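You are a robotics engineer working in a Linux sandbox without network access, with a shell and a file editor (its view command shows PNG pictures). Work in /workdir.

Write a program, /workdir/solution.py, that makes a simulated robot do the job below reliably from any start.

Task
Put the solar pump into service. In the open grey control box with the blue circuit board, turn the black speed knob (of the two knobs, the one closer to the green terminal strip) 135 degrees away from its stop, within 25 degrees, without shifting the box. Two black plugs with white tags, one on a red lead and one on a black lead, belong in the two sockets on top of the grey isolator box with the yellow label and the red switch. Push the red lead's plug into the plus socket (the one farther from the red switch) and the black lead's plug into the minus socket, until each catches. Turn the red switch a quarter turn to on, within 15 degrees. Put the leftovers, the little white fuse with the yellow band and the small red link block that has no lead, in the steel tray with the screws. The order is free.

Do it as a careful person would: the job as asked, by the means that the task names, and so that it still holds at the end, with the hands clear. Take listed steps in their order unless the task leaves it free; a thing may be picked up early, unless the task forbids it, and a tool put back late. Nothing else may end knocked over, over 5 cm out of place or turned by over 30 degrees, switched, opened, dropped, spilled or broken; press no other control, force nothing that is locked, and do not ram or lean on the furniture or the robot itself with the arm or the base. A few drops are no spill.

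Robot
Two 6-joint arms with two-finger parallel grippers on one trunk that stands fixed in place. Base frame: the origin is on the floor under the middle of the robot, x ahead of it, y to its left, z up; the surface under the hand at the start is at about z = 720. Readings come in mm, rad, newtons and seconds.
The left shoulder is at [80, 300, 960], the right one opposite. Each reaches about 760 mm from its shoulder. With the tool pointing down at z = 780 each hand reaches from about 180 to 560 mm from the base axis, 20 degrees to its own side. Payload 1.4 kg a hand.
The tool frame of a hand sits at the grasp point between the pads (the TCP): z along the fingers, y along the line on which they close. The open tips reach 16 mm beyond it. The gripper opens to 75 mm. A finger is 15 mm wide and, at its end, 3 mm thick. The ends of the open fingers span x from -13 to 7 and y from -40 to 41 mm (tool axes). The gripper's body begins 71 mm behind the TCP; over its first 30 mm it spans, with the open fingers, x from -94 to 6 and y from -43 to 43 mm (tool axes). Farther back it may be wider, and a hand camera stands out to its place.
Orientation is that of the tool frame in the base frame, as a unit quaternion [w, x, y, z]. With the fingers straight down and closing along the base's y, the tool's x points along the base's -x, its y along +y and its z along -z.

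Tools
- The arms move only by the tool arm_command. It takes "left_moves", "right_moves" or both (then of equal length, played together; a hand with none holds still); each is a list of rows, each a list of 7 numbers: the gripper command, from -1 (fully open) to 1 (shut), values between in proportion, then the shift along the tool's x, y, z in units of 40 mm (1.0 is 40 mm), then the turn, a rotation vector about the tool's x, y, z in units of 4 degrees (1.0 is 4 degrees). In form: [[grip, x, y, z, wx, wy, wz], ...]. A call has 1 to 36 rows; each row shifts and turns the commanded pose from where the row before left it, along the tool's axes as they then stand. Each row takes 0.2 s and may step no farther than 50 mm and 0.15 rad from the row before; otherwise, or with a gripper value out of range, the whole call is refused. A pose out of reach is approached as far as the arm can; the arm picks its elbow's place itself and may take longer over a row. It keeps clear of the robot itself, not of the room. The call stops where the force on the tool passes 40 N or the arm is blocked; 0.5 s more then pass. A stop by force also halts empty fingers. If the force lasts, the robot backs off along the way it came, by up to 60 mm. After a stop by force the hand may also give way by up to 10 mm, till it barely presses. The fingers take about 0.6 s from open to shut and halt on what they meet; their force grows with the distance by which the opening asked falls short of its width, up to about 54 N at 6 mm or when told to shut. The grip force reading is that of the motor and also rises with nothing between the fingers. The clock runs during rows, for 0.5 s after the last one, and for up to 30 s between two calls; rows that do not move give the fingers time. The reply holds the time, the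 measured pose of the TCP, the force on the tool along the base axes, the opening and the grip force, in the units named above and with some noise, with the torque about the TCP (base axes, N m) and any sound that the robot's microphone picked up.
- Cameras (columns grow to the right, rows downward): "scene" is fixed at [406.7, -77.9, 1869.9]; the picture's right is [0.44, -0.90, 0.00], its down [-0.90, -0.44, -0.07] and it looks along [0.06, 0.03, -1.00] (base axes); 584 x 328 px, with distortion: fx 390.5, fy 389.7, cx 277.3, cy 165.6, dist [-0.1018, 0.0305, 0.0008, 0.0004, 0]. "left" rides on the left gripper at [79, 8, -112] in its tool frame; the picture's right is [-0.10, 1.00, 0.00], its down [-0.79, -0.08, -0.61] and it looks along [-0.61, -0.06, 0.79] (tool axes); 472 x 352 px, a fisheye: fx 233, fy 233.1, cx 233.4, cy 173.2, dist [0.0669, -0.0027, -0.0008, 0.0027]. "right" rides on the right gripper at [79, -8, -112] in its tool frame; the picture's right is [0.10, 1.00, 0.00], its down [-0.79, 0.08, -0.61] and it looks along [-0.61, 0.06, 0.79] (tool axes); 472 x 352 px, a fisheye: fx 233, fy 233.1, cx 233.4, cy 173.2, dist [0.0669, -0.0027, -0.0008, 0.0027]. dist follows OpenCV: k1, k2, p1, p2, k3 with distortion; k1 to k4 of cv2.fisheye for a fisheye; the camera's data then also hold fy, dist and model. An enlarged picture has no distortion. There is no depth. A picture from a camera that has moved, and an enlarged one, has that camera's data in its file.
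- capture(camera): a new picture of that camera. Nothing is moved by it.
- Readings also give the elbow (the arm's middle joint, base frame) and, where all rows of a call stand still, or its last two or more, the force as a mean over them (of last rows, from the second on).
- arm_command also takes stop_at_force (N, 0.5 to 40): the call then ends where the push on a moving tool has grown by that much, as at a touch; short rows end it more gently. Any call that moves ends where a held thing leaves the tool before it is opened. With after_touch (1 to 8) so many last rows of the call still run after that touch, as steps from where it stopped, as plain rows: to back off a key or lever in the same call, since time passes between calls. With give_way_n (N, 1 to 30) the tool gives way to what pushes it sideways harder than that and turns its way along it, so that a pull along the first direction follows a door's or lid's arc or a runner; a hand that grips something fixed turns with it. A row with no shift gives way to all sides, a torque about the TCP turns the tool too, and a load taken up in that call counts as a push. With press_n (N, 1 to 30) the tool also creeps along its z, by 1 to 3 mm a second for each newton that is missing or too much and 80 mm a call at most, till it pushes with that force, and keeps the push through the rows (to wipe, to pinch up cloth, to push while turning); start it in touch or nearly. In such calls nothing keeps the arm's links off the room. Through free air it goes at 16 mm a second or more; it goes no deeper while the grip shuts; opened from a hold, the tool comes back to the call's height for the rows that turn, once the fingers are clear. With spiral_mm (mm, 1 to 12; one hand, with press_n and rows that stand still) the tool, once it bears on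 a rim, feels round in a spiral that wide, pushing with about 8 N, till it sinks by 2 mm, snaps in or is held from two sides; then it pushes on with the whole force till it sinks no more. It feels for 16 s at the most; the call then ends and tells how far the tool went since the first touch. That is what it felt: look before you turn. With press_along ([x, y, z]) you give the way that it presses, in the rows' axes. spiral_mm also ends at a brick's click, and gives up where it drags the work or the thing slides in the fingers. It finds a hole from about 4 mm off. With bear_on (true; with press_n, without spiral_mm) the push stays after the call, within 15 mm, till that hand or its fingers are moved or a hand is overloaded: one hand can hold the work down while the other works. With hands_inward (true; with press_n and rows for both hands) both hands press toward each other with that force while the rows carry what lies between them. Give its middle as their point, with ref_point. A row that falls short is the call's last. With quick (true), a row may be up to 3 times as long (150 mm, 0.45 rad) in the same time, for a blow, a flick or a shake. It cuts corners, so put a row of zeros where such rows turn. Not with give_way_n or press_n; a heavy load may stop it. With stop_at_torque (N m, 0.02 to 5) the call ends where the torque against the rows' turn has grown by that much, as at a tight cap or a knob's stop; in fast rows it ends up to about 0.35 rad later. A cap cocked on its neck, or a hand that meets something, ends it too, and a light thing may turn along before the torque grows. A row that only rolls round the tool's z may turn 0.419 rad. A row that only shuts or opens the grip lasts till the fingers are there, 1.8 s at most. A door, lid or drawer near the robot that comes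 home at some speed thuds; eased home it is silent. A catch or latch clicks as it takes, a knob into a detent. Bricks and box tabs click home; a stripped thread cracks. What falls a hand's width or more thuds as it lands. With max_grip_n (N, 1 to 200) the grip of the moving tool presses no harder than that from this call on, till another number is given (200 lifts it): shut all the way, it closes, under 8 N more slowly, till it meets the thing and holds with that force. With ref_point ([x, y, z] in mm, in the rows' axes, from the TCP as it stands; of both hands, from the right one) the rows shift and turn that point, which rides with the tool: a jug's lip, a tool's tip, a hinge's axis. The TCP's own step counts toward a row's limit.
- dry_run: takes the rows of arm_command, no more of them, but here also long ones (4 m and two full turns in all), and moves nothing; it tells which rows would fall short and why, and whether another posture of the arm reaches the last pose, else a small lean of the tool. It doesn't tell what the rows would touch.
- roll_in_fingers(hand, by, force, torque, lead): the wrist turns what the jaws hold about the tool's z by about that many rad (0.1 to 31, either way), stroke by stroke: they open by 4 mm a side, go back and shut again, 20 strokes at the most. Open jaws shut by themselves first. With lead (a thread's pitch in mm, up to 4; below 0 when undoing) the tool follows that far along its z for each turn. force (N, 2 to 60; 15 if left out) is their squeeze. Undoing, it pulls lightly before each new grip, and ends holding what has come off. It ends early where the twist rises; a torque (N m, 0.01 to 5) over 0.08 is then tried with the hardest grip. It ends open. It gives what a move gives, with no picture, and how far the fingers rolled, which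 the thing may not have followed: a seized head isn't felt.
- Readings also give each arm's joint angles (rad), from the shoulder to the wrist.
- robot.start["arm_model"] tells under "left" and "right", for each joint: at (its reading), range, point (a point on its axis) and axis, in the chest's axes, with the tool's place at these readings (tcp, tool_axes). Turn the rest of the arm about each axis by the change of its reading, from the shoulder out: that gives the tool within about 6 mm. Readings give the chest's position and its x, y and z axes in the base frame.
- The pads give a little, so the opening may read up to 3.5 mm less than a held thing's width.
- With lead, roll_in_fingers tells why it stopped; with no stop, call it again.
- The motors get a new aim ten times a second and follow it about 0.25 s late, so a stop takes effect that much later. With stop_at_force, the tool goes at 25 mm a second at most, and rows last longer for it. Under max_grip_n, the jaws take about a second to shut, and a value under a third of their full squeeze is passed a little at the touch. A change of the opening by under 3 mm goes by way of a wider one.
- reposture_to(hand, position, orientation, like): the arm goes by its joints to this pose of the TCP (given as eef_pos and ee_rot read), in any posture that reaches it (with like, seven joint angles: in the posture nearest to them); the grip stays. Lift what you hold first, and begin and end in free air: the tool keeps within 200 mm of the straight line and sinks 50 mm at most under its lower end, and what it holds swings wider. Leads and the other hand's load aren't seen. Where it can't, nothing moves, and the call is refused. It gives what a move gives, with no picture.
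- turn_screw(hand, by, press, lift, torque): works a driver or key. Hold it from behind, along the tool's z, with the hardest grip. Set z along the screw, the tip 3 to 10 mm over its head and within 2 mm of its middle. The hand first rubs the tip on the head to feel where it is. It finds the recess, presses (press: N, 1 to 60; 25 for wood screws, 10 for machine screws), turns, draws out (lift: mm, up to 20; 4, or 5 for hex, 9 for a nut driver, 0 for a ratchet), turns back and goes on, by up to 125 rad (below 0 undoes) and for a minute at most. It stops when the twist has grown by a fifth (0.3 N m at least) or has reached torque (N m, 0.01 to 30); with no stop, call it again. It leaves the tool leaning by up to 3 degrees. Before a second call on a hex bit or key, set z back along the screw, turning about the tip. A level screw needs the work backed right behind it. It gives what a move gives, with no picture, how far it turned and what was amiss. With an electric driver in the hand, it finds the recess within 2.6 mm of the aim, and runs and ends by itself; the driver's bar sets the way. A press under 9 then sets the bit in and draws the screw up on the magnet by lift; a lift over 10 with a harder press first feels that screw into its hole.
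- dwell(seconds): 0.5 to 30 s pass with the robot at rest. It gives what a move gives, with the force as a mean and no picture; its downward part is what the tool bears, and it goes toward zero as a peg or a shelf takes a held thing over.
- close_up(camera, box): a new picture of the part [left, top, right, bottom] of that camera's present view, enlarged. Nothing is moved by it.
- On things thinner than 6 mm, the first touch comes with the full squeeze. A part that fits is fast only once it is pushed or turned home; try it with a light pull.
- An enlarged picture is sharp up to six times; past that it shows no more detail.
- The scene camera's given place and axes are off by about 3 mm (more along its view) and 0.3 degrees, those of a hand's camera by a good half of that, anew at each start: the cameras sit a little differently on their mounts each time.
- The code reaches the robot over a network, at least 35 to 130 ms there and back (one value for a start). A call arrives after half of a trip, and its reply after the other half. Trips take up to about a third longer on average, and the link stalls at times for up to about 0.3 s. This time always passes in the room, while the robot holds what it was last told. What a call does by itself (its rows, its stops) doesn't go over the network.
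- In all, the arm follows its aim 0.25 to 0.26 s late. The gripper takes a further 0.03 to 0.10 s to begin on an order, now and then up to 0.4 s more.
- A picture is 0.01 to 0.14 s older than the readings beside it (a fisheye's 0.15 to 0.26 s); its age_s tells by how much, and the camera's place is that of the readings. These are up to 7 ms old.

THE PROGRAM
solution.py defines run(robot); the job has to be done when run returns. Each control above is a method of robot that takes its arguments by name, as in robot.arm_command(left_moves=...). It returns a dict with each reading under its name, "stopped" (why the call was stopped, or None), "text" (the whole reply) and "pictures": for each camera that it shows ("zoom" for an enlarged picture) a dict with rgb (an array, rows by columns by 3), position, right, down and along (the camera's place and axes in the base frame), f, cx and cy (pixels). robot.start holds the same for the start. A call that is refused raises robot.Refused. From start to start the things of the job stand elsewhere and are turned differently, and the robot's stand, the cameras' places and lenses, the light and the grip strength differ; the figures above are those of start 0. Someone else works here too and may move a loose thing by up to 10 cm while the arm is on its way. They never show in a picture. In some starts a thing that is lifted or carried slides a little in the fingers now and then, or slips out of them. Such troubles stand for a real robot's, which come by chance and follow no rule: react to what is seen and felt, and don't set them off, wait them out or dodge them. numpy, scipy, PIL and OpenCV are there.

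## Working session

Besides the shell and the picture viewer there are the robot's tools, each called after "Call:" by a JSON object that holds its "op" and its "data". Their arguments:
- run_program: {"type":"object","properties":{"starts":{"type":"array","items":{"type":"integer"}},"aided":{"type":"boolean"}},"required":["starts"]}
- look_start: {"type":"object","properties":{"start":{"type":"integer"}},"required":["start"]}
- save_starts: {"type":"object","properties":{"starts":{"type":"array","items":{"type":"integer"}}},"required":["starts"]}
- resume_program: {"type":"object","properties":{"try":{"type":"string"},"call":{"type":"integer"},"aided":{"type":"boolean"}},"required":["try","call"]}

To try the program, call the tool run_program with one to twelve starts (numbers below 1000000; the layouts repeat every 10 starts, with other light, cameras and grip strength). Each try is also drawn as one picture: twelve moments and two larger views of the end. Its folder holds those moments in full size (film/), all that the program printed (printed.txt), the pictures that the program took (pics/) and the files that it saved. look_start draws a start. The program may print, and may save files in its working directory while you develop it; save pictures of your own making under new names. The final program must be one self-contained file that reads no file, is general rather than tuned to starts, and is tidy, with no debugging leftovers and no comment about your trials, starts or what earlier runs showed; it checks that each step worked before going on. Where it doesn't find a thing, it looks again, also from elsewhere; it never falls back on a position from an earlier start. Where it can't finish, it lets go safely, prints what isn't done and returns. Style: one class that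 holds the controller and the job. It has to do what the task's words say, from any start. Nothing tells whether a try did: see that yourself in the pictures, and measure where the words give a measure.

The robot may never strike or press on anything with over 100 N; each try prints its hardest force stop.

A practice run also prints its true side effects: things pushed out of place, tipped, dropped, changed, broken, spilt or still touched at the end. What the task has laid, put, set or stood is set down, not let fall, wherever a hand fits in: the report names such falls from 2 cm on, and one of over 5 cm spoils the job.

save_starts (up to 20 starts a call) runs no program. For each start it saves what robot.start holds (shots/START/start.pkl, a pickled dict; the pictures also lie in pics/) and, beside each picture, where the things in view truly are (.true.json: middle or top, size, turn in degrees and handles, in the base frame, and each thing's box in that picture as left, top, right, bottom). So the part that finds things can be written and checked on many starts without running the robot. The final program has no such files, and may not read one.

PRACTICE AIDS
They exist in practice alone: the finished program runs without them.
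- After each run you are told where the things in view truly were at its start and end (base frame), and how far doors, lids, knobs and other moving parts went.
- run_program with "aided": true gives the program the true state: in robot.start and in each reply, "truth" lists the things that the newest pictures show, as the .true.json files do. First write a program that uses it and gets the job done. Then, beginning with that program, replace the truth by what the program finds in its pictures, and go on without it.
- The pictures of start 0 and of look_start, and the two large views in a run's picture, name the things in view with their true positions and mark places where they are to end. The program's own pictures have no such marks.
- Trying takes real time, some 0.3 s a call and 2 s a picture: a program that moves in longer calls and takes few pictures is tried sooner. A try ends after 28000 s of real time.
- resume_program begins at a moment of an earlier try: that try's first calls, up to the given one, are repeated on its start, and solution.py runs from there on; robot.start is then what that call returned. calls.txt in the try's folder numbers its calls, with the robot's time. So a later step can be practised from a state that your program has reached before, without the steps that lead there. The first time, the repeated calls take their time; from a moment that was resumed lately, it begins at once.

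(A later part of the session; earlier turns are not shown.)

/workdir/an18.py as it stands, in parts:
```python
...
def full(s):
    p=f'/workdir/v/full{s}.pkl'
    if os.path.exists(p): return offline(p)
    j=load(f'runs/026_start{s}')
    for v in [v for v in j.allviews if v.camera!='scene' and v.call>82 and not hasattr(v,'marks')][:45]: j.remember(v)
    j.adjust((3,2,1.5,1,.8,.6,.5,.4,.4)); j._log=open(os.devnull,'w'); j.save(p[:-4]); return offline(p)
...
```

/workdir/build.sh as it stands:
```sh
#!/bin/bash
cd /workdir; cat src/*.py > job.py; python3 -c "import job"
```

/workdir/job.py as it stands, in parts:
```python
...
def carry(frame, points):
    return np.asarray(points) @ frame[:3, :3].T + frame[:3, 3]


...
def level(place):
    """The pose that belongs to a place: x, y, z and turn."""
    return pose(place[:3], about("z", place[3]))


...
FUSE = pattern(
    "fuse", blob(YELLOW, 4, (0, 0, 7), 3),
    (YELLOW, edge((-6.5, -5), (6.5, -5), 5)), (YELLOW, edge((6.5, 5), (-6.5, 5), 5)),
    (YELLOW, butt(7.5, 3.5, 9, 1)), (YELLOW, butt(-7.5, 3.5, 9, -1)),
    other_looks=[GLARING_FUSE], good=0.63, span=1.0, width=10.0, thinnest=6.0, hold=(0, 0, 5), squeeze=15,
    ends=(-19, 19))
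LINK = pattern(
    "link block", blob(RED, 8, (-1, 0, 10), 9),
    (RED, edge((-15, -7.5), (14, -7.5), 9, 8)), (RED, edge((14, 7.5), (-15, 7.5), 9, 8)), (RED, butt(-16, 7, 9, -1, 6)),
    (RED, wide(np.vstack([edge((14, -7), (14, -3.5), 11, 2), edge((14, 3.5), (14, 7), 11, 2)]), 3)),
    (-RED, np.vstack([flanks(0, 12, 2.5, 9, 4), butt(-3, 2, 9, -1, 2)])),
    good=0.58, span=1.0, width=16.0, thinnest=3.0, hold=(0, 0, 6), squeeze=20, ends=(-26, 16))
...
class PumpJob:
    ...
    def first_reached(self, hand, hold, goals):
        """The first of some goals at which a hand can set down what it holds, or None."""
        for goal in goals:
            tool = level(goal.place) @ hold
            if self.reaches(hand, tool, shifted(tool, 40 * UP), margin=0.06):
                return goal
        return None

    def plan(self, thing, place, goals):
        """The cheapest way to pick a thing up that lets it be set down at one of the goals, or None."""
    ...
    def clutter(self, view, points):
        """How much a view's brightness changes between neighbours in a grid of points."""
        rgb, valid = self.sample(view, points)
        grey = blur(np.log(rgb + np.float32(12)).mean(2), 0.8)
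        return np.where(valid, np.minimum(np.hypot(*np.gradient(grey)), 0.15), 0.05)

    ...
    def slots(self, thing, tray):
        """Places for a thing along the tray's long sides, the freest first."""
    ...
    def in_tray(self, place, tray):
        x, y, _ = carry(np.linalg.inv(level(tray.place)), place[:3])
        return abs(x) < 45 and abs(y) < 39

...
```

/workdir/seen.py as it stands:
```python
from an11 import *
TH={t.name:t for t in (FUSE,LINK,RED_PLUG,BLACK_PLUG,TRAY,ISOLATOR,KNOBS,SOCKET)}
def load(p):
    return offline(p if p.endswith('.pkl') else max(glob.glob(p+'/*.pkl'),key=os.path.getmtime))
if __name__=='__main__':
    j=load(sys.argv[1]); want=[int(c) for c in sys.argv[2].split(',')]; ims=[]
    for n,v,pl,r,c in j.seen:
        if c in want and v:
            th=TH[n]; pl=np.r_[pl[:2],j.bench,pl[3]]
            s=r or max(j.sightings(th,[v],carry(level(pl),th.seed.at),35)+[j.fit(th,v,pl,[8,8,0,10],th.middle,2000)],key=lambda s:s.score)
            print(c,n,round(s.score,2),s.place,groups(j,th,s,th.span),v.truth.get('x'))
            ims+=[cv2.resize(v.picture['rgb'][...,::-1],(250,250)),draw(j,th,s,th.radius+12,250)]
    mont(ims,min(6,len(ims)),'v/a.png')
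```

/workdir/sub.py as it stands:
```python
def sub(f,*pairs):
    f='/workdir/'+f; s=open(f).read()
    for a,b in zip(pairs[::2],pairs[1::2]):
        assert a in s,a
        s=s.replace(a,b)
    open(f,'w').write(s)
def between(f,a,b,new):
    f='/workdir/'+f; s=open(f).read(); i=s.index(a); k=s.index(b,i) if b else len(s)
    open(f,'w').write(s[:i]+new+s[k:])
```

```bash
cd /workdir; cat > t14.py <<'EOF'
from seen import *
import multiprocessing as mp
def one(a):
    r,spots=a
    j=load(r); first=lambda name: next((x for n,v,pl,x,c in j.seen if n==name and x),None)
    tray,link=first('tray'),first('link block'); F=level(tray.place); o=[r[5:],str(tray.place[[0,1,3]].round())]
    j.places={}; fs=j.slots(FUSE,tray); fu=first('fuse'); w=j.plan(FUSE,fu.place,fs)
    g=j.first_reached(w.hand,w.hold,fs) if w else fs[0]; loc=carry(np.linalg.inv(F),g.place[:3]); o.append(f'fuse {w and w.hand[0]} {loc.round()}')
    for d in spots:
        j.places={'fuse':np.r_[carry(F,loc*[1,1,0]-[np.sign(loc[0])*d,0,0]),g.place[3]]}; t0=time.time()
        sl=j.slots(LINK,tray); w=j.plan(LINK,link.place,sl)
        if w: s=j.first_reached(w.hand,w.hold,sl); o.append(f'| {d}: {w.hand[0]}{w.cost:.0f}+{s.cost:.0f} {carry(np.linalg.inv(F),s.place[:3]).round().astype(int).tolist()}')
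        else: o.append(f'| {d}: none({len(sl)})')
    return ' '.join(o)
with mp.Pool(2) as p:
    for o in p.imap(one,[(r,(0,7,24)) for r in sys.argv[1:]]): print(o,flush=True)
EOF
python3 t14.py runs/039_start45 runs/035_start45 runs/035_start47 runs/032_start17
cat > p5.py <<'EOF'
from sub import *
between('src/50_job.py','    def slots(','    def in_tray(','''    def slots(self, thing, tray):
        """Places for a thing in the tray, the freest first: along its sides, or else on top of what lies in it."""
        goals, frame = [], level(tray.place)
        first, last = thing.ends
        taken = [carry(np.linalg.inv(frame) @ level(self.places[item.name]), np.outer(item.ends, [1, 0, 0]))
                 for item in (FUSE, LINK) if item is not thing and item.name in self.places]
        strip = np.dstack([*np.mgrid[-40:40:115j, 17:27:15j], np.full((115, 15), 8)])
        crowding = {side: self.clutter(tray.view, carry(frame, strip * [1, side, 1])).mean() for side in (-1, 1)}
        for side in (-1, 1, 0):
            narrow = side == 0 or crowding[side] > crowding[-side]
            y = side * (32.5 + 3 * narrow - thing.width / 2)
            for facing in (-1, 1):
                for x in (-43 - first, -(first + last) / 2, 43 - last):
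                    low, high = np.sort(facing * (x + np.array(thing.ends)))
                    overlap = sum(max(0.0, min(high, item[:, 0].max() + 2) - max(low, item[:, 0].min() - 2))
                                  for item in taken if abs(item[:, 1].mean() - y) < 18)
                    spot = carry(frame, [facing * x, y, 14 if narrow or overlap else 7])
                    cost = 6 * narrow + 8 * (side == 0) + 2 * (abs(low + high) < 10) + 8 * (overlap > 0) + overlap / 2
                    goals.append(Record(place=np.r_[spot, tray.place[3] + 90 - 90 * facing], cost=cost))
        return sorted(goals, key=lambda goal: goal.cost)

''')
EOF
python3 p5.py; ./build.sh; awk 'length>120' job.py; echo NEW; time python3 t14.py runs/039_start45 runs/035_start45 runs/035_start47 runs/032_start17 runs/035_start40 runs/039_start41 runs/035_start42 runs/039_start43 runs/035_start44 runs/037_start46 runs/037_start48 runs/039_start49
```

```text
039_start45 [ 192. -186.  -92.] fuse r [-24.  28.   7.] | 0: r4+0 [27, 24, 7] | 7: none(6) | 24: none(6)
035_start45 [ 193. -184.  -92.] fuse r [24. 27.  7.] | 0: r1+0 [-27, 24, 7] | 7: none(6) | 24: none(6)
035_start47 [ 207. -205.   -6.] fuse r [24. 28.  7.] | 0: r3+6 [-17, -28, 14] | 7: r3+6 [-17, -28, 14] | 24: r3+6 [-17, -28, 14]
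032_start17 [ 209. -205.  174.] fuse r [-24. -28.   7.] | 0: r3+6 [17, 28, 14] | 7: r3+6 [17, 28, 14] | 24: r3+6 [17, 28, 14]
NEW
039_start45 [ 192. -186.  -92.] fuse r [-24.  28.   7.] | 0: r4+0 [27, 24, 7] | 7: r4+10 [27, 24, 14] | 24: r2+18 [-27, 24, 14]
035_start45 [ 193. -184.  -92.] fuse r [24. 27.  7.] | 0: r1+0 [-27, 24, 7] | 7: r1+9 [-27, 24, 14] | 24: r1+18 [-27, 24, 14]
035_start47 [ 207. -205.   -6.] fuse r [24. 28.  7.] | 0: r3+6 [-17, -28, 14] | 7: r3+6 [-17, -28, 14] | 24: r3+6 [-17, -28, 14]
032_start17 [ 209. -205.  174.] fuse r [-24. -28.   7.] | 0: r3+6 [17, 28, 14] | 7: r3+6 [17, 28, 14] | 24: r3+6 [17, 28, 14]
035_start40 [ 268. -310.   73.] fuse r [ 24. -27.   7.] | 0: r3+0 [-27, -24, 7] | 7: r3+6 [-17, 28, 14] | 24: r3+6 [-17, 28, 14]
039_start41 [ 212. -132.  146.] fuse r [-24. -28.   7.] | 0: r5+0 [17, -25, 7] | 7: r5+6 [-27, 27, 14] | 24: r5+6 [-27, 27, 14]
035_start42 [ 275. -135. -123.] fuse l [-24.  28.   7.] | 0: l6+0 [17, 25, 7] | 7: l6+6 [17, -28, 14] | 24: l6+6 [17, -28, 14]
039_start43 [307. -44. -82.] fuse l [-24.  28.   7.] | 0: r5+0 [17, 24, 7] | 7: r5+6 [17, -28, 14] | 24: r5+6 [17, -28, 14]
035_start44 [ 271. -189.   36.] fuse l [24. 28.  7.] | 0: l2+0 [-17, 24, 7] | 7: r1+6 [-17, -28, 14] | 24: r1+6 [-17, -28, 14]
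037_start46 [ 285. -246.  -37.] fuse r [ 24. -28.   7.] | 0: r3+0 [-17, -24, 7] | 7: r3+6 [-17, 28, 14] | 24: r3+6 [-17, 28, 14]
037_start48 [ 243. -141. -160.] fuse l [-24. -28.   7.] | 0: l5+0 [17, -24, 7] | 7: l1+6 [-27, 28, 14] | 24: l1+6 [-27, 28, 14]
039_start49 [ 270. -159.  -70.] fuse r [24. 28.  7.] | 0: r3+0 [-27, 24, 7] | 7: r3+6 [-17, -28, 14] | 24: r3+6 [-17, -28, 14]
real	0m5.924s
user	0m10.296s
sys	0m0.557s
```

```bash
cd /workdir; cp job.py solution.py; cp job.py good_v3.py
```

```text
(no output)
```

Call:
{"op": "run_program", "data": {"starts": [275,276,277,278,279,285]}}

```text
start 275: the program ran to its end; ended at 902 s after 387 calls; force stops 0; side effects: none; picture: runs/043_start275/film.png
truly, at the start (base frame, mm): plus array plug middle [469.0, -21.0, 729.0], turned 0.0 degrees; array isolator box middle [730.0, -230.0, 780.0], turned -90.0 degrees; minus array plug middle [501.0, 220.0, 729.0], turned 171.0 degrees; isolator switch middle [715.0, -278.0, 794.0], turned to 0.0 degrees (shut 0.0, open 90.0); yellow-banded suspect fuse middle [205.0, 90.0, 725.0], turned -58.0 degrees; screw tray middle [197.0, -188.0, 728.0], turned 177.0 degrees; tank sensor link middle [264.0, -30.0, 727.0], turned -90.0 degrees; knurled cover screw middle [195.0, -152.0, 728.0], turned -134.0 degrees; knurled cover screw middle [194.0, -175.0, 728.0], turned -134.0 degrees; knurled cover screw middle [193.0, -198.0, 728.0], turned -134.0 degrees; knurled cover screw middle [192.0, -221.0, 728.0], turned -134.0 degrees; black array lead middle [467.0, 582.0, 723.0]; P+ fork lug middle [525.0, -155.0, 724.0], turned 114.0 degrees; red array lead middle [490.0, -293.0, 723.0]; battery gland nut middle [559.0, 366.0, 767.0],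 turned to 0.0 degrees (shut 0.0, open 180.0); solar gland nut middle [552.0, 342.0, 767.0], turned to 0.0 degrees (shut 0.0, open 180.0)
truly, at the end (base frame, mm): speed knob middle [638.0, 240.0, 773.0], turned to 144.7 degrees (shut 0.0, open 270.0); plus array plug middle [688.0, -149.0, 830.0], turned 108.0 degrees; array isolator box middle [730.0, -230.0, 780.0], turned -90.0 degrees; minus array plug middle [687.0, -194.0, 829.0], turned 104.0 degrees; isolator switch middle [716.0, -279.0, 794.0], turned to 89.6 degrees (shut 0.0, open 90.0); yellow-banded suspect fuse middle [221.0, -212.0, 729.0], turned -92.0 degrees; screw tray middle [197.0, -188.0, 728.0], turned 177.0 degrees; tank sensor link middle [224.0, -163.0, 731.0], turned -4.0 degrees; knurled cover screw middle [191.0, -221.0, 729.0], turned -93.0 degrees; knurled cover screw middle [192.0, -198.0, 729.0], turned -93.0 degrees; tank test switch middle [220.0, -186.0, 727.0], turned to -20.0 degrees (shut -20.0, open 20.0); knurled cover screw middle [193.0, -175.0, 729.0], turned -93.0 degrees; knurled cover screw middle [194.0, -152.0, 729.0], turned -93.0 degrees
truly, parts that move: isolator switch turns from 0 (shut) to 90 (open) degrees: 0 at the start, 0 to 89.6 on the way, 89.6 at the end; battery gland nut turns from 0 (shut) to 180 (open) degrees: 0 at the start, 0 to 0 on the way, 0 at the end; solar gland nut turns from 0 (shut) to 180 (open) degrees: 0 at the start, 0 to 0 on the way, 0 at the end; speed knob turns from 0 (shut) to 270 (open) degrees: 0 at the start, 0 to 145.4 on the way, 144.7 at the end; pump gland nut turns from 0 (shut) to 180 (open) degrees: 0 at the start, 0 to 0 on the way, 0 at the end; sensor gland nut turns from 0 (shut) to 180 (open) degrees: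 0 at the start, 0 to 0 on the way, 0 at the end; mode switch turns from -25 (shut) to 25 (open) degrees: 0 at the start, 0 to 0 on the way, 0 at the end; TANK terminal screw turns from 0 (shut) to 360 (open) degrees: 0 at the start, 0 to 0 on the way, 0 at the end
Done: turn the speed knob.
Done: put the fuse in the tray.
Done: put the link block in the tray.
Done: push the red lead's plug in.
Done: push the black lead's plug in.
Done: turn the switch on.
Done: check the red lead's plug.
Done: check the black lead's plug.

start 276: the program ran to its end; ended at 970 s after 412 calls; force stops 0; side effects: none; picture: runs/043_start276/film.png
truly, at the start (base frame, mm): plus array plug middle [419.0, -21.0, 729.0], turned 0.0 degrees; array isolator box middle [680.0, -230.0, 780.0], turned -90.0 degrees; minus array plug middle [451.0, 220.0, 729.0], turned 171.0 degrees; isolator switch middle [665.0, -278.0, 794.0], turned to 0.0 degrees (shut 0.0, open 90.0); yellow-banded suspect fuse middle [278.0, 64.0, 725.0], turned -113.0 degrees; screw tray middle [297.0, -244.0, 728.0], turned 53.0 degrees; tank sensor link middle [214.0, -30.0, 727.0], turned -90.0 degrees; knurled cover screw middle [272.0, -221.0, 728.0], turned 102.0 degrees; knurled cover screw middle [291.0, -235.0, 728.0], turned 102.0 degrees; knurled cover screw middle [309.0, -249.0, 728.0], turned 102.0 degrees; knurled cover screw middle [328.0, -262.0, 728.0], turned 102.0 degrees; battery gland nut middle [509.0, 366.0, 767.0], turned to 0.0 degrees (shut 0.0, open 180.0); solar gland nut middle [502.0, 342.0, 767.0], turned to 0.0 degrees (shut 0.0, open 180.0); black array lead middle [417.0, 582.0, 723.0]; red array lead middle [440.0, -293.0, 723.0]; P+ fork lug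 middle [475.0, -155.0, 724.0], turned 114.0 degrees
truly, at the end (base frame, mm): speed knob middle [590.0, 240.0, 773.0], turned to 144.6 degrees (shut 0.0, open 270.0); plus array plug middle [638.0, -149.0, 830.0], turned 107.0 degrees; array isolator box middle [680.0, -230.0, 780.0], turned -90.0 degrees; minus array plug middle [636.0, -194.0, 829.0], turned 107.0 degrees; isolator switch middle [666.0, -279.0, 794.0], turned to 89.5 degrees (shut 0.0, open 90.0); yellow-banded suspect fuse middle [301.0, -278.0, 729.0], turned 143.0 degrees; screw tray middle [297.0, -244.0, 728.0], turned 53.0 degrees; tank sensor link middle [269.0, -253.0, 731.0], turned -126.0 degrees; tank test switch middle [252.0, -238.0, 727.0], turned to -20.0 degrees (shut -20.0, open 20.0); knurled cover screw middle [328.0, -263.0, 728.0], turned 102.0 degrees; knurled cover screw middle [309.0, -249.0, 728.0], turned 102.0 degrees; knurled cover screw middle [291.0, -235.0, 728.0], turned 7.0 degrees; knurled cover screw middle [272.0, -221.0, 728.0], turned 102.0 degrees; mode switch middle [504.0, 387.0, 778.0], turned to 0.0 degrees (shut -25.0, open 25.0); battery gland nut middle [508.0, 368.0, 767.0], turned to 0.0 degrees (shut 0.0, open 180.0); solar gland nut middle [501.0, 344.0, 767.0], turned to 0.0 degrees (shut 0.0, open 180.0)
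truly, parts that move: isolator switch turns from 0 (shut) to 90 (open) degrees: 0 at the start, 0 to 89.5 on the way, 89.5 at the end; battery gland nut turns from 0 (shut) to 180 (open) degrees: 0 at the start, 0 to 0 on the way, 0 at the end; solar gland nut turns from 0 (shut) to 180 (open) degrees: 0 at the start, 0 to 0 on the way, 0 at the end; speed knob turns from 0 (shut) to 270 (open) degrees: 0 at the start, 0 to 144.8 on the way, 144.6 at the end; mode switch turns from -25 (shut) to 25 (open) degrees: 0 at the start, 0 to 0 on the way, 0 at the end; pump gland nut turns from 0 (shut) to 180 (open) degrees: 0 at the start, 0 to 0 on the way, 0 at the end; sensor gland nut turns from 0 (shut) to 180 (open) degrees: 0 at the start, 0 to 0 on the way, 0 at the end; COM2 terminal screw turns from 0 (shut) to 360 (open) degrees: 0 at the start, 0 to 0 on the way, 0 at the end
Done: turn the speed knob.
Done: put the fuse in the tray.
Done: put the link block in the tray.
Done: push the red lead's plug in.
Done: push the black lead's plug in.
Done: turn the switch on.
Done: check the red lead's plug.
Done: check the black lead's plug.

start 277: the program ran to its end; ended at 921 s after 404 calls; force stops 0; side effects: none; picture: runs/043_start277/film.png
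truly, at the start (base frame, mm): plus array plug middle [419.0, 29.0, 729.0], turned 0.0 degrees; array isolator box middle [680.0, -180.0, 780.0], turned -90.0 degrees; minus array plug middle [451.0, 270.0, 729.0], turned 171.0 degrees; isolator switch middle [665.0, -228.0, 794.0], turned to 0.0 degrees (shut 0.0, open 90.0); yellow-banded suspect fuse middle [413.0, 108.0, 725.0], turned -20.0 degrees; screw tray middle [203.0, -207.0, 728.0], turned -95.0 degrees; tank sensor link middle [214.0, 20.0, 727.0], turned -90.0 degrees; red array lead middle [440.0, -243.0, 723.0]; knurled cover screw middle [236.0, -214.0, 728.0], turned -47.0 degrees; terminal screwdriver middle [547.0, -137.0, 732.0], turned 2.0 degrees; knurled cover screw middle [213.0, -212.0, 728.0], turned -47.0 degrees; P+ fork lug middle [475.0, -105.0, 724.0], turned 114.0 degrees; knurled cover screw middle [190.0, -209.0, 728.0], turned -47.0 degrees; knurled cover screw middle [167.0, -207.0, 728.0], turned -47.0 degrees; black test probe middle [642.0, -399.0, 726.0], turned -90.0 degrees; black test lead middle [655.0, -346.0, 727.0]
truly, at the end (base frame, mm): plus array plug middle [638.0, -99.0, 829.0], turned 115.0 degrees; array isolator box middle [680.0, -180.0, 780.0], turned -90.0 degrees; minus array plug middle [641.0, -143.0, 830.0], turned 110.0 degrees; isolator switch middle [666.0, -229.0, 794.0], turned to 89.3 degrees (shut 0.0, open 90.0); yellow-banded suspect fuse middle [228.0, -181.0, 729.0], turned 174.0 degrees; screw tray middle [203.0, -207.0, 728.0], turned -96.0 degrees; tank sensor link middle [179.0, -238.0, 732.0], turned -20.0 degrees; knurled cover screw middle [190.0, -210.0, 729.0], turned -7.0 degrees; knurled cover screw middle [213.0, -211.0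, 728.0], turned -47.0 degrees; knurled cover screw middle [236.0, -213.0, 728.0], turned -47.0 degrees; mode switch middle [504.0, 436.0, 778.0], turned to 0.0 degrees (shut -25.0, open 25.0); P- fork lug middle [423.0, 350.0, 724.0], turned -158.0 degrees; sealed battery No. 1 middle [480.0, -650.0, 770.0], turned -86.0 degrees; solar gland nut middle [501.0, 393.0, 767.0], turned to 0.0 degrees (shut 0.0, open 180.0); battery gland nut middle [508.0, 417.0, 767.0], turned to 0.0 degrees (shut 0.0, open 180.0); pump gland nut middle [491.0, 359.0, 767.0], turned to 0.0 degrees (shut 0.0, open 180.0)
truly, parts that move: isolator switch turns from 0 (shut) to 90 (open) degrees: 0 at the start, 0 to 89.3 on the way, 89.3 at the end; solar gland nut turns from 0 (shut) to 180 (open) degrees: 0 at the start, 0 to 0 on the way, 0 at the end; battery gland nut turns from 0 (shut) to 180 (open) degrees: 0 at the start, 0 to 0 on the way, 0 at the end; pump gland nut turns from 0 (shut) to 180 (open) degrees: 0 at the start, 0 to 0 on the way, 0 at the end; speed knob turns from 0 (shut) to 270 (open) degrees: 0 at the start, 0 to 145.3 on the way, 145.2 at the end; mode switch turns from -25 (shut) to 25 (open) degrees: 0 at the start, 0 to 0 on the way, 0 at the end; sensor gland nut turns from 0 (shut) to 180 (open) degrees: 0 at the start, 0 to 0 on the way, 0 at the end; TANK terminal screw turns from 0 (shut) to 360 (open) degrees: 0 at the start, 0 to 0 on the way, 0 at the end
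Done: turn the speed knob.
Done: put the fuse in the tray.
Done: put the link block in the tray.
Done: push the red lead's plug in.
Done: push the black lead's plug in.
Done: turn the switch on.
Done: check the red lead's plug.
Done: check the black lead's plug.

start 278: the program ran to its end; ended at 919 s after 396 calls; force stops 0; side effects: none; picture: runs/043_start278/film.png
truly, at the start (base frame, mm): plus array plug middle [469.0, 29.0, 729.0], turned 0.0 degrees; array isolator box middle [730.0, -180.0, 780.0], turned -90.0 degrees; minus array plug middle [501.0, 270.0, 729.0], turned 171.0 degrees; isolator switch middle [715.0, -228.0, 794.0], turned to 0.0 degrees (shut 0.0, open 90.0); yellow-banded suspect fuse middle [359.0, 146.0, 725.0], turned -65.0 degrees; screw tray middle [243.0, -140.0, 728.0], turned -69.0 degrees; tank sensor link middle [264.0, 20.0, 727.0], turned -90.0 degrees; knurled cover screw middle [254.0, -140.0, 728.0], turned -21.0 degrees; knurled cover screw middle [232.0, -148.0, 728.0], turned -21.0 degrees; knurled cover screw middle [275.0, -132.0, 728.0], turned -21.0 degrees; knurled cover screw middle [211.0, -156.0, 728.0], turned -21.0 degrees; black array lead middle [467.0, 632.0, 723.0]; solar gland nut middle [552.0, 392.0, 767.0], turned to 0.0 degrees (shut 0.0, open 180.0); battery gland nut middle [559.0, 416.0, 767.0], turned to 0.0 degrees (shut 0.0, open 180.0); pump gland nut middle [542.0, 357.0, 767.0], turned to 0.0 degrees (shut 0.0, open 180.0); sensor gland nut middle [539.0, 326.0, 767.0], turned to 0.0 degrees (shut 0.0, open 180.0)
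truly, at the end (base frame, mm): plus array plug middle [689.0, -98.0, 829.0], turned 109.0 degrees; array isolator box middle [730.0, -180.0, 780.0], turned -90.0 degrees; minus array plug middle [688.0, -144.0, 829.0], turned 110.0 degrees; isolator switch middle [716.0, -229.0, 794.0], turned to 90.0 degrees (shut 0.0, open 90.0); yellow-banded suspect fuse middle [253.0, -103.0, 729.0], turned 22.0 degrees; screw tray middle [242.0, -138.0, 728.0], turned -68.0 degrees; tank sensor link middle [214.0, -123.0, 731.0], turned -69.0 degrees; knurled cover screw middle [210.0, -154.0, 728.0], turned -20.0 degrees; knurled cover screw middle [231.0, -147.0, 728.0], turned 9.0 degrees; mode switch middle [554.0, 437.0, 778.0], turned to 0.0 degrees (shut -25.0, open 25.0); knurled cover screw middle [253.0, -137.0, 728.0], turned -20.0 degrees
truly, parts that move: isolator switch turns from 0 (shut) to 90 (open) degrees: 0 at the start, 0 to 90 on the way, 90 at the end; solar gland nut turns from 0 (shut) to 180 (open) degrees: 0 at the start, 0 to 0 on the way, 0 at the end; battery gland nut turns from 0 (shut) to 180 (open) degrees: 0 at the start, 0 to 0 on the way, 0 at the end; pump gland nut turns from 0 (shut) to 180 (open) degrees: 0 at the start, 0 to 0 on the way, 0 at the end; sensor gland nut turns from 0 (shut) to 180 (open) degrees: 0 at the start, 0 to 0 on the way, 0 at the end; speed knob turns from 0 (shut) to 270 (open) degrees: 0 at the start, 0 to 146.3 on the way, 145.5 at the end; mode switch turns from -25 (shut) to 25 (open) degrees: 0 at the start, 0 to 0 on the way, 0 at the end; TANK terminal screw turns from 0 (shut) to 360 (open) degrees: 0 at the start, 0 to 0 on the way, 0 at the end
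Done: turn the speed knob.
Done: put the fuse in the tray.
Done: put the link block in the tray.
Done: push the red lead's plug in.
Done: push the black lead's plug in.
Done: turn the switch on.
Done: check the red lead's plug.
Done: check the black lead's plug.

start 279: the program ran to its end; ended at 901 s after 388 calls; force stops 0; side effects: none; picture: runs/043_start279/film.png
truly, at the start (base frame, mm): plus array plug middle [419.0, 29.0, 729.0], turned 0.0 degrees; array isolator box middle [680.0, -180.0, 780.0], turned -90.0 degrees; minus array plug middle [451.0, 270.0, 729.0], turned 171.0 degrees; isolator switch middle [665.0, -228.0, 794.0], turned to 0.0 degrees (shut 0.0, open 90.0); yellow-banded suspect fuse middle [260.0, 66.0, 725.0], turned -19.0 degrees; screw tray middle [278.0, -160.0, 728.0], turned -160.0 degrees; tank sensor link middle [214.0, 20.0, 727.0], turned -90.0 degrees; red array lead middle [440.0, -243.0, 723.0]; knurled cover screw middle [286.0, -193.0, 728.0], turned -112.0 degrees; knurled cover screw middle [278.0, -171.0, 728.0], turned -112.0 degrees; terminal screwdriver middle [547.0, -137.0, 732.0], turned 2.0 degrees; knurled cover screw middle [270.0, -149.0, 728.0], turned -112.0 degrees; P+ fork lug middle [475.0, -105.0, 724.0], turned 114.0 degrees; knurled cover screw middle [263.0, -128.0, 728.0], turned -112.0 degrees; black test probe middle [642.0, -399.0, 726.0], turned -90.0 degrees; black test lead middle [655.0, -346.0, 727.0]
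truly, at the end (base frame, mm): plus array plug middle [636.0, -99.0, 830.0], turned 116.0 degrees; array isolator box middle [680.0, -180.0, 780.0], turned -90.0 degrees; minus array plug middle [636.0, -145.0, 830.0], turned 110.0 degrees; isolator switch middle [666.0, -229.0, 794.0], turned to 90.0 degrees (shut 0.0, open 90.0); yellow-banded suspect fuse middle [312.0, -173.0, 729.0], turned -70.0 degrees; screw tray middle [279.0, -159.0, 728.0], turned -160.0 degrees; tank sensor link middle [297.0, -135.0, 731.0], turned -164.0 degrees; mode switch middle [504.0, 436.0, 778.0], turned to 0.0 degrees (shut -25.0, open 25.0); P- fork lug middle [420.0, 346.0, 724.0], turned -156.0 degrees; sealed battery No. 1 middle [480.0, -650.0, 770.0], turned -86.0 degrees; solar gland nut middle [501.0, 393.0, 767.0], turned to 0.0 degrees (shut 0.0, open 180.0); battery gland nut middle [509.0, 417.0, 767.0], turned to 0.0 degrees (shut 0.0, open 180.0); pump gland nut middle [491.0, 359.0, 767.0], turned to 0.0 degrees (shut 0.0, open 180.0); knurled cover screw middle [287.0, -192.0, 728.0], turned -112.0 degrees; sensor gland nut middle [488.0, 327.0, 767.0], turned to 0.0 degrees (shut 0.0, open 180.0); knurled cover screw middle [279.0, -170.0, 728.0], turned -112.0 degrees
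truly, parts that move: isolator switch turns from 0 (shut) to 90 (open) degrees: 0 at the start, 0 to 90 on the way, 90 at the end; solar gland nut turns from 0 (shut) to 180 (open) degrees: 0 at the start, 0 to 0 on the way, 0 at the end; battery gland nut turns from 0 (shut) to 180 (open) degrees: 0 at the start, 0 to 0 on the way, 0 at the end; pump gland nut turns from 0 (shut) to 180 (open) degrees: 0 at the start, 0 to 0 on the way, 0 at the end; sensor gland nut turns from 0 (shut) to 180 (open) degrees: 0 at the start, 0 to 0 on the way, 0 at the end; speed knob turns from 0 (shut) to 270 (open) degrees: 0 at the start, 0 to 145.2 on the way, 145.2 at the end; mode switch turns from -25 (shut) to 25 (open) degrees: 0 at the start, 0 to 0 on the way, 0 at the end; TANK terminal screw turns from 0 (shut) to 360 (open) degrees: 0 at the start, 0 to 0 on the way, 0 at the end
Done: turn the speed knob.
Done: put the fuse in the tray.
Done: put the link block in the tray.
Done: push the red lead's plug in.
Done: push the black lead's plug in.
Done: turn the switch on.
Done: check the red lead's plug.
Done: check the black lead's plug.

start 285: the program ran to its end; ended at 951 s after 398 calls; force stops 0; side effects: none; picture: runs/043_start285/film.png
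truly, at the start (base frame, mm): plus array plug middle [469.0, -21.0, 729.0], turned 0.0 degrees; array isolator box middle [730.0, -230.0, 780.0], turned -90.0 degrees; minus array plug middle [501.0, 220.0, 729.0], turned 171.0 degrees; isolator switch middle [715.0, -278.0, 794.0], turned to 0.0 degrees (shut 0.0, open 90.0); yellow-banded suspect fuse middle [205.0, 90.0, 725.0], turned -58.0 degrees; screw tray middle [197.0, -188.0, 728.0], turned 177.0 degrees; tank sensor link middle [264.0, -30.0, 727.0], turned -90.0 degrees; knurled cover screw middle [195.0, -152.0, 728.0], turned -134.0 degrees; knurled cover screw middle [194.0, -175.0, 728.0], turned -134.0 degrees; knurled cover screw middle [193.0, -198.0, 728.0], turned -134.0 degrees; knurled cover screw middle [192.0, -221.0, 728.0], turned -134.0 degrees; sensor gland nut middle [539.0, 276.0, 767.0], turned to 0.0 degrees (shut 0.0, open 180.0); pump gland nut middle [542.0, 307.0, 767.0], turned to 0.0 degrees (shut 0.0, open 180.0); solar gland nut middle [552.0, 342.0, 767.0], turned to 0.0 degrees (shut 0.0, open 180.0); battery gland nut middle [559.0, 366.0, 767.0], turned to 0.0 degrees (shut 0.0, open 180.0); P+ fork lug middle [525.0, -155.0, 724.0], turned 114.0 degrees
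truly, at the end (base frame, mm): plus array plug middle [689.0, -148.0, 830.0], turned 108.0 degrees; array isolator box middle [730.0, -230.0, 780.0], turned -90.0 degrees; minus array plug middle [686.0, -195.0, 829.0], turned 111.0 degrees; isolator switch middle [716.0, -279.0, 794.0], turned to 89.7 degrees (shut 0.0, open 90.0); yellow-banded suspect fuse middle [218.0, -214.0, 729.0], turned -93.0 degrees; screw tray middle [197.0, -188.0, 728.0], turned 177.0 degrees; tank sensor link middle [223.0, -163.0, 731.0], turned -3.0 degrees; knurled cover screw middle [192.0, -221.0, 728.0], turned -134.0 degrees; knurled cover screw middle [193.0, -198.0, 728.0], turned -134.0 degrees; tank test switch middle [219.0, -185.0, 727.0], turned to -20.0 degrees (shut -20.0, open 20.0); knurled cover screw middle [194.0, -175.0, 728.0], turned -134.0 degrees; knurled cover screw middle [195.0, -152.0, 728.0], turned -134.0 degrees
truly, parts that move: isolator switch turns from 0 (shut) to 90 (open) degrees: 0 at the start, 0 to 89.7 on the way, 89.7 at the end; sensor gland nut turns from 0 (shut) to 180 (open) degrees: 0 at the start, 0 to 0 on the way, 0 at the end; pump gland nut turns from 0 (shut) to 180 (open) degrees: 0 at the start, 0 to 0 on the way, 0 at the end; solar gland nut turns from 0 (shut) to 180 (open) degrees: 0 at the start, 0 to 0 on the way, 0 at the end; battery gland nut turns from 0 (shut) to 180 (open) degrees: 0 at the start, 0 to 0 on the way, 0 at the end; speed knob turns from 0 (shut) to 270 (open) degrees: 0 at the start, 0 to 144.4 on the way, 144.4 at the end; mode switch turns from -25 (shut) to 25 (open) degrees: 0 at the start, 0 to 0 on the way, 0 at the end; TANK terminal screw turns from 0 (shut) to 360 (open) degrees: 0 at the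 start, 0 to 0 on the way, 0 at the end
Done: turn the speed knob.
Done: put the fuse in the tray.
Done: put the link block in the tray.
Done: push the red lead's plug in.
Done: push the black lead's plug in.
Done: turn the switch on.
Done: check the red lead's plug.
Done: check the black lead's plug.
```

```bash
cd /workdir; ls runs/043_start275/pics | grep png | sed -n '30,70p' | tr '\n' ' '; python3 - <<'EOF'
import glob,cv2,numpy as np
fs=sorted(glob.glob('/workdir/runs/043_start275/pics/*zoom*.png'))
fs=fs[14:34]
ims=[]
for f in fs:
    im=cv2.resize(cv2.imread(f),(250,250)); cv2.putText(im,f.split('/')[-1][:-4],(3,14),0,.45,(0,255,255)); ims.append(im)
while len(ims)%5: ims.append(np.zeros((250,250,3),np.uint8))
cv2.imwrite('/workdir/v/a.png',np.vstack([np.hstack(ims[i:i+5]) for i in range(0,len(ims),5)]))
EOF
```

```text
073_right.png 077_right.png 081_right.png 085_right.png 088_right.png 092_right.png 099_zoom.png 111_zoom.png 169_zoom.png 176_zoom.png 183_zoom.png 190_zoom.png 200_zoom.png 214_zoom.png 218_zoom.png 224_zoom.png 228_zoom.png 233_zoom.png 245_zoom.png 258_zoom.png 263_zoom.png 268_zoom.png 271_zoom.png 274_zoom.png 278_zoom.png 282_zoom.png 296_zoom.png 298_zoom.png 317_zoom.png 323_zoom.png 324_zoom.png 328_zoom.png 354_zoom.png 358_zoom.png 375_zoom.png 377_zoom.png 395_zoom.png 401_zoom.png 426_zoom.png 429_zoom.png 432_zoom.png 
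```

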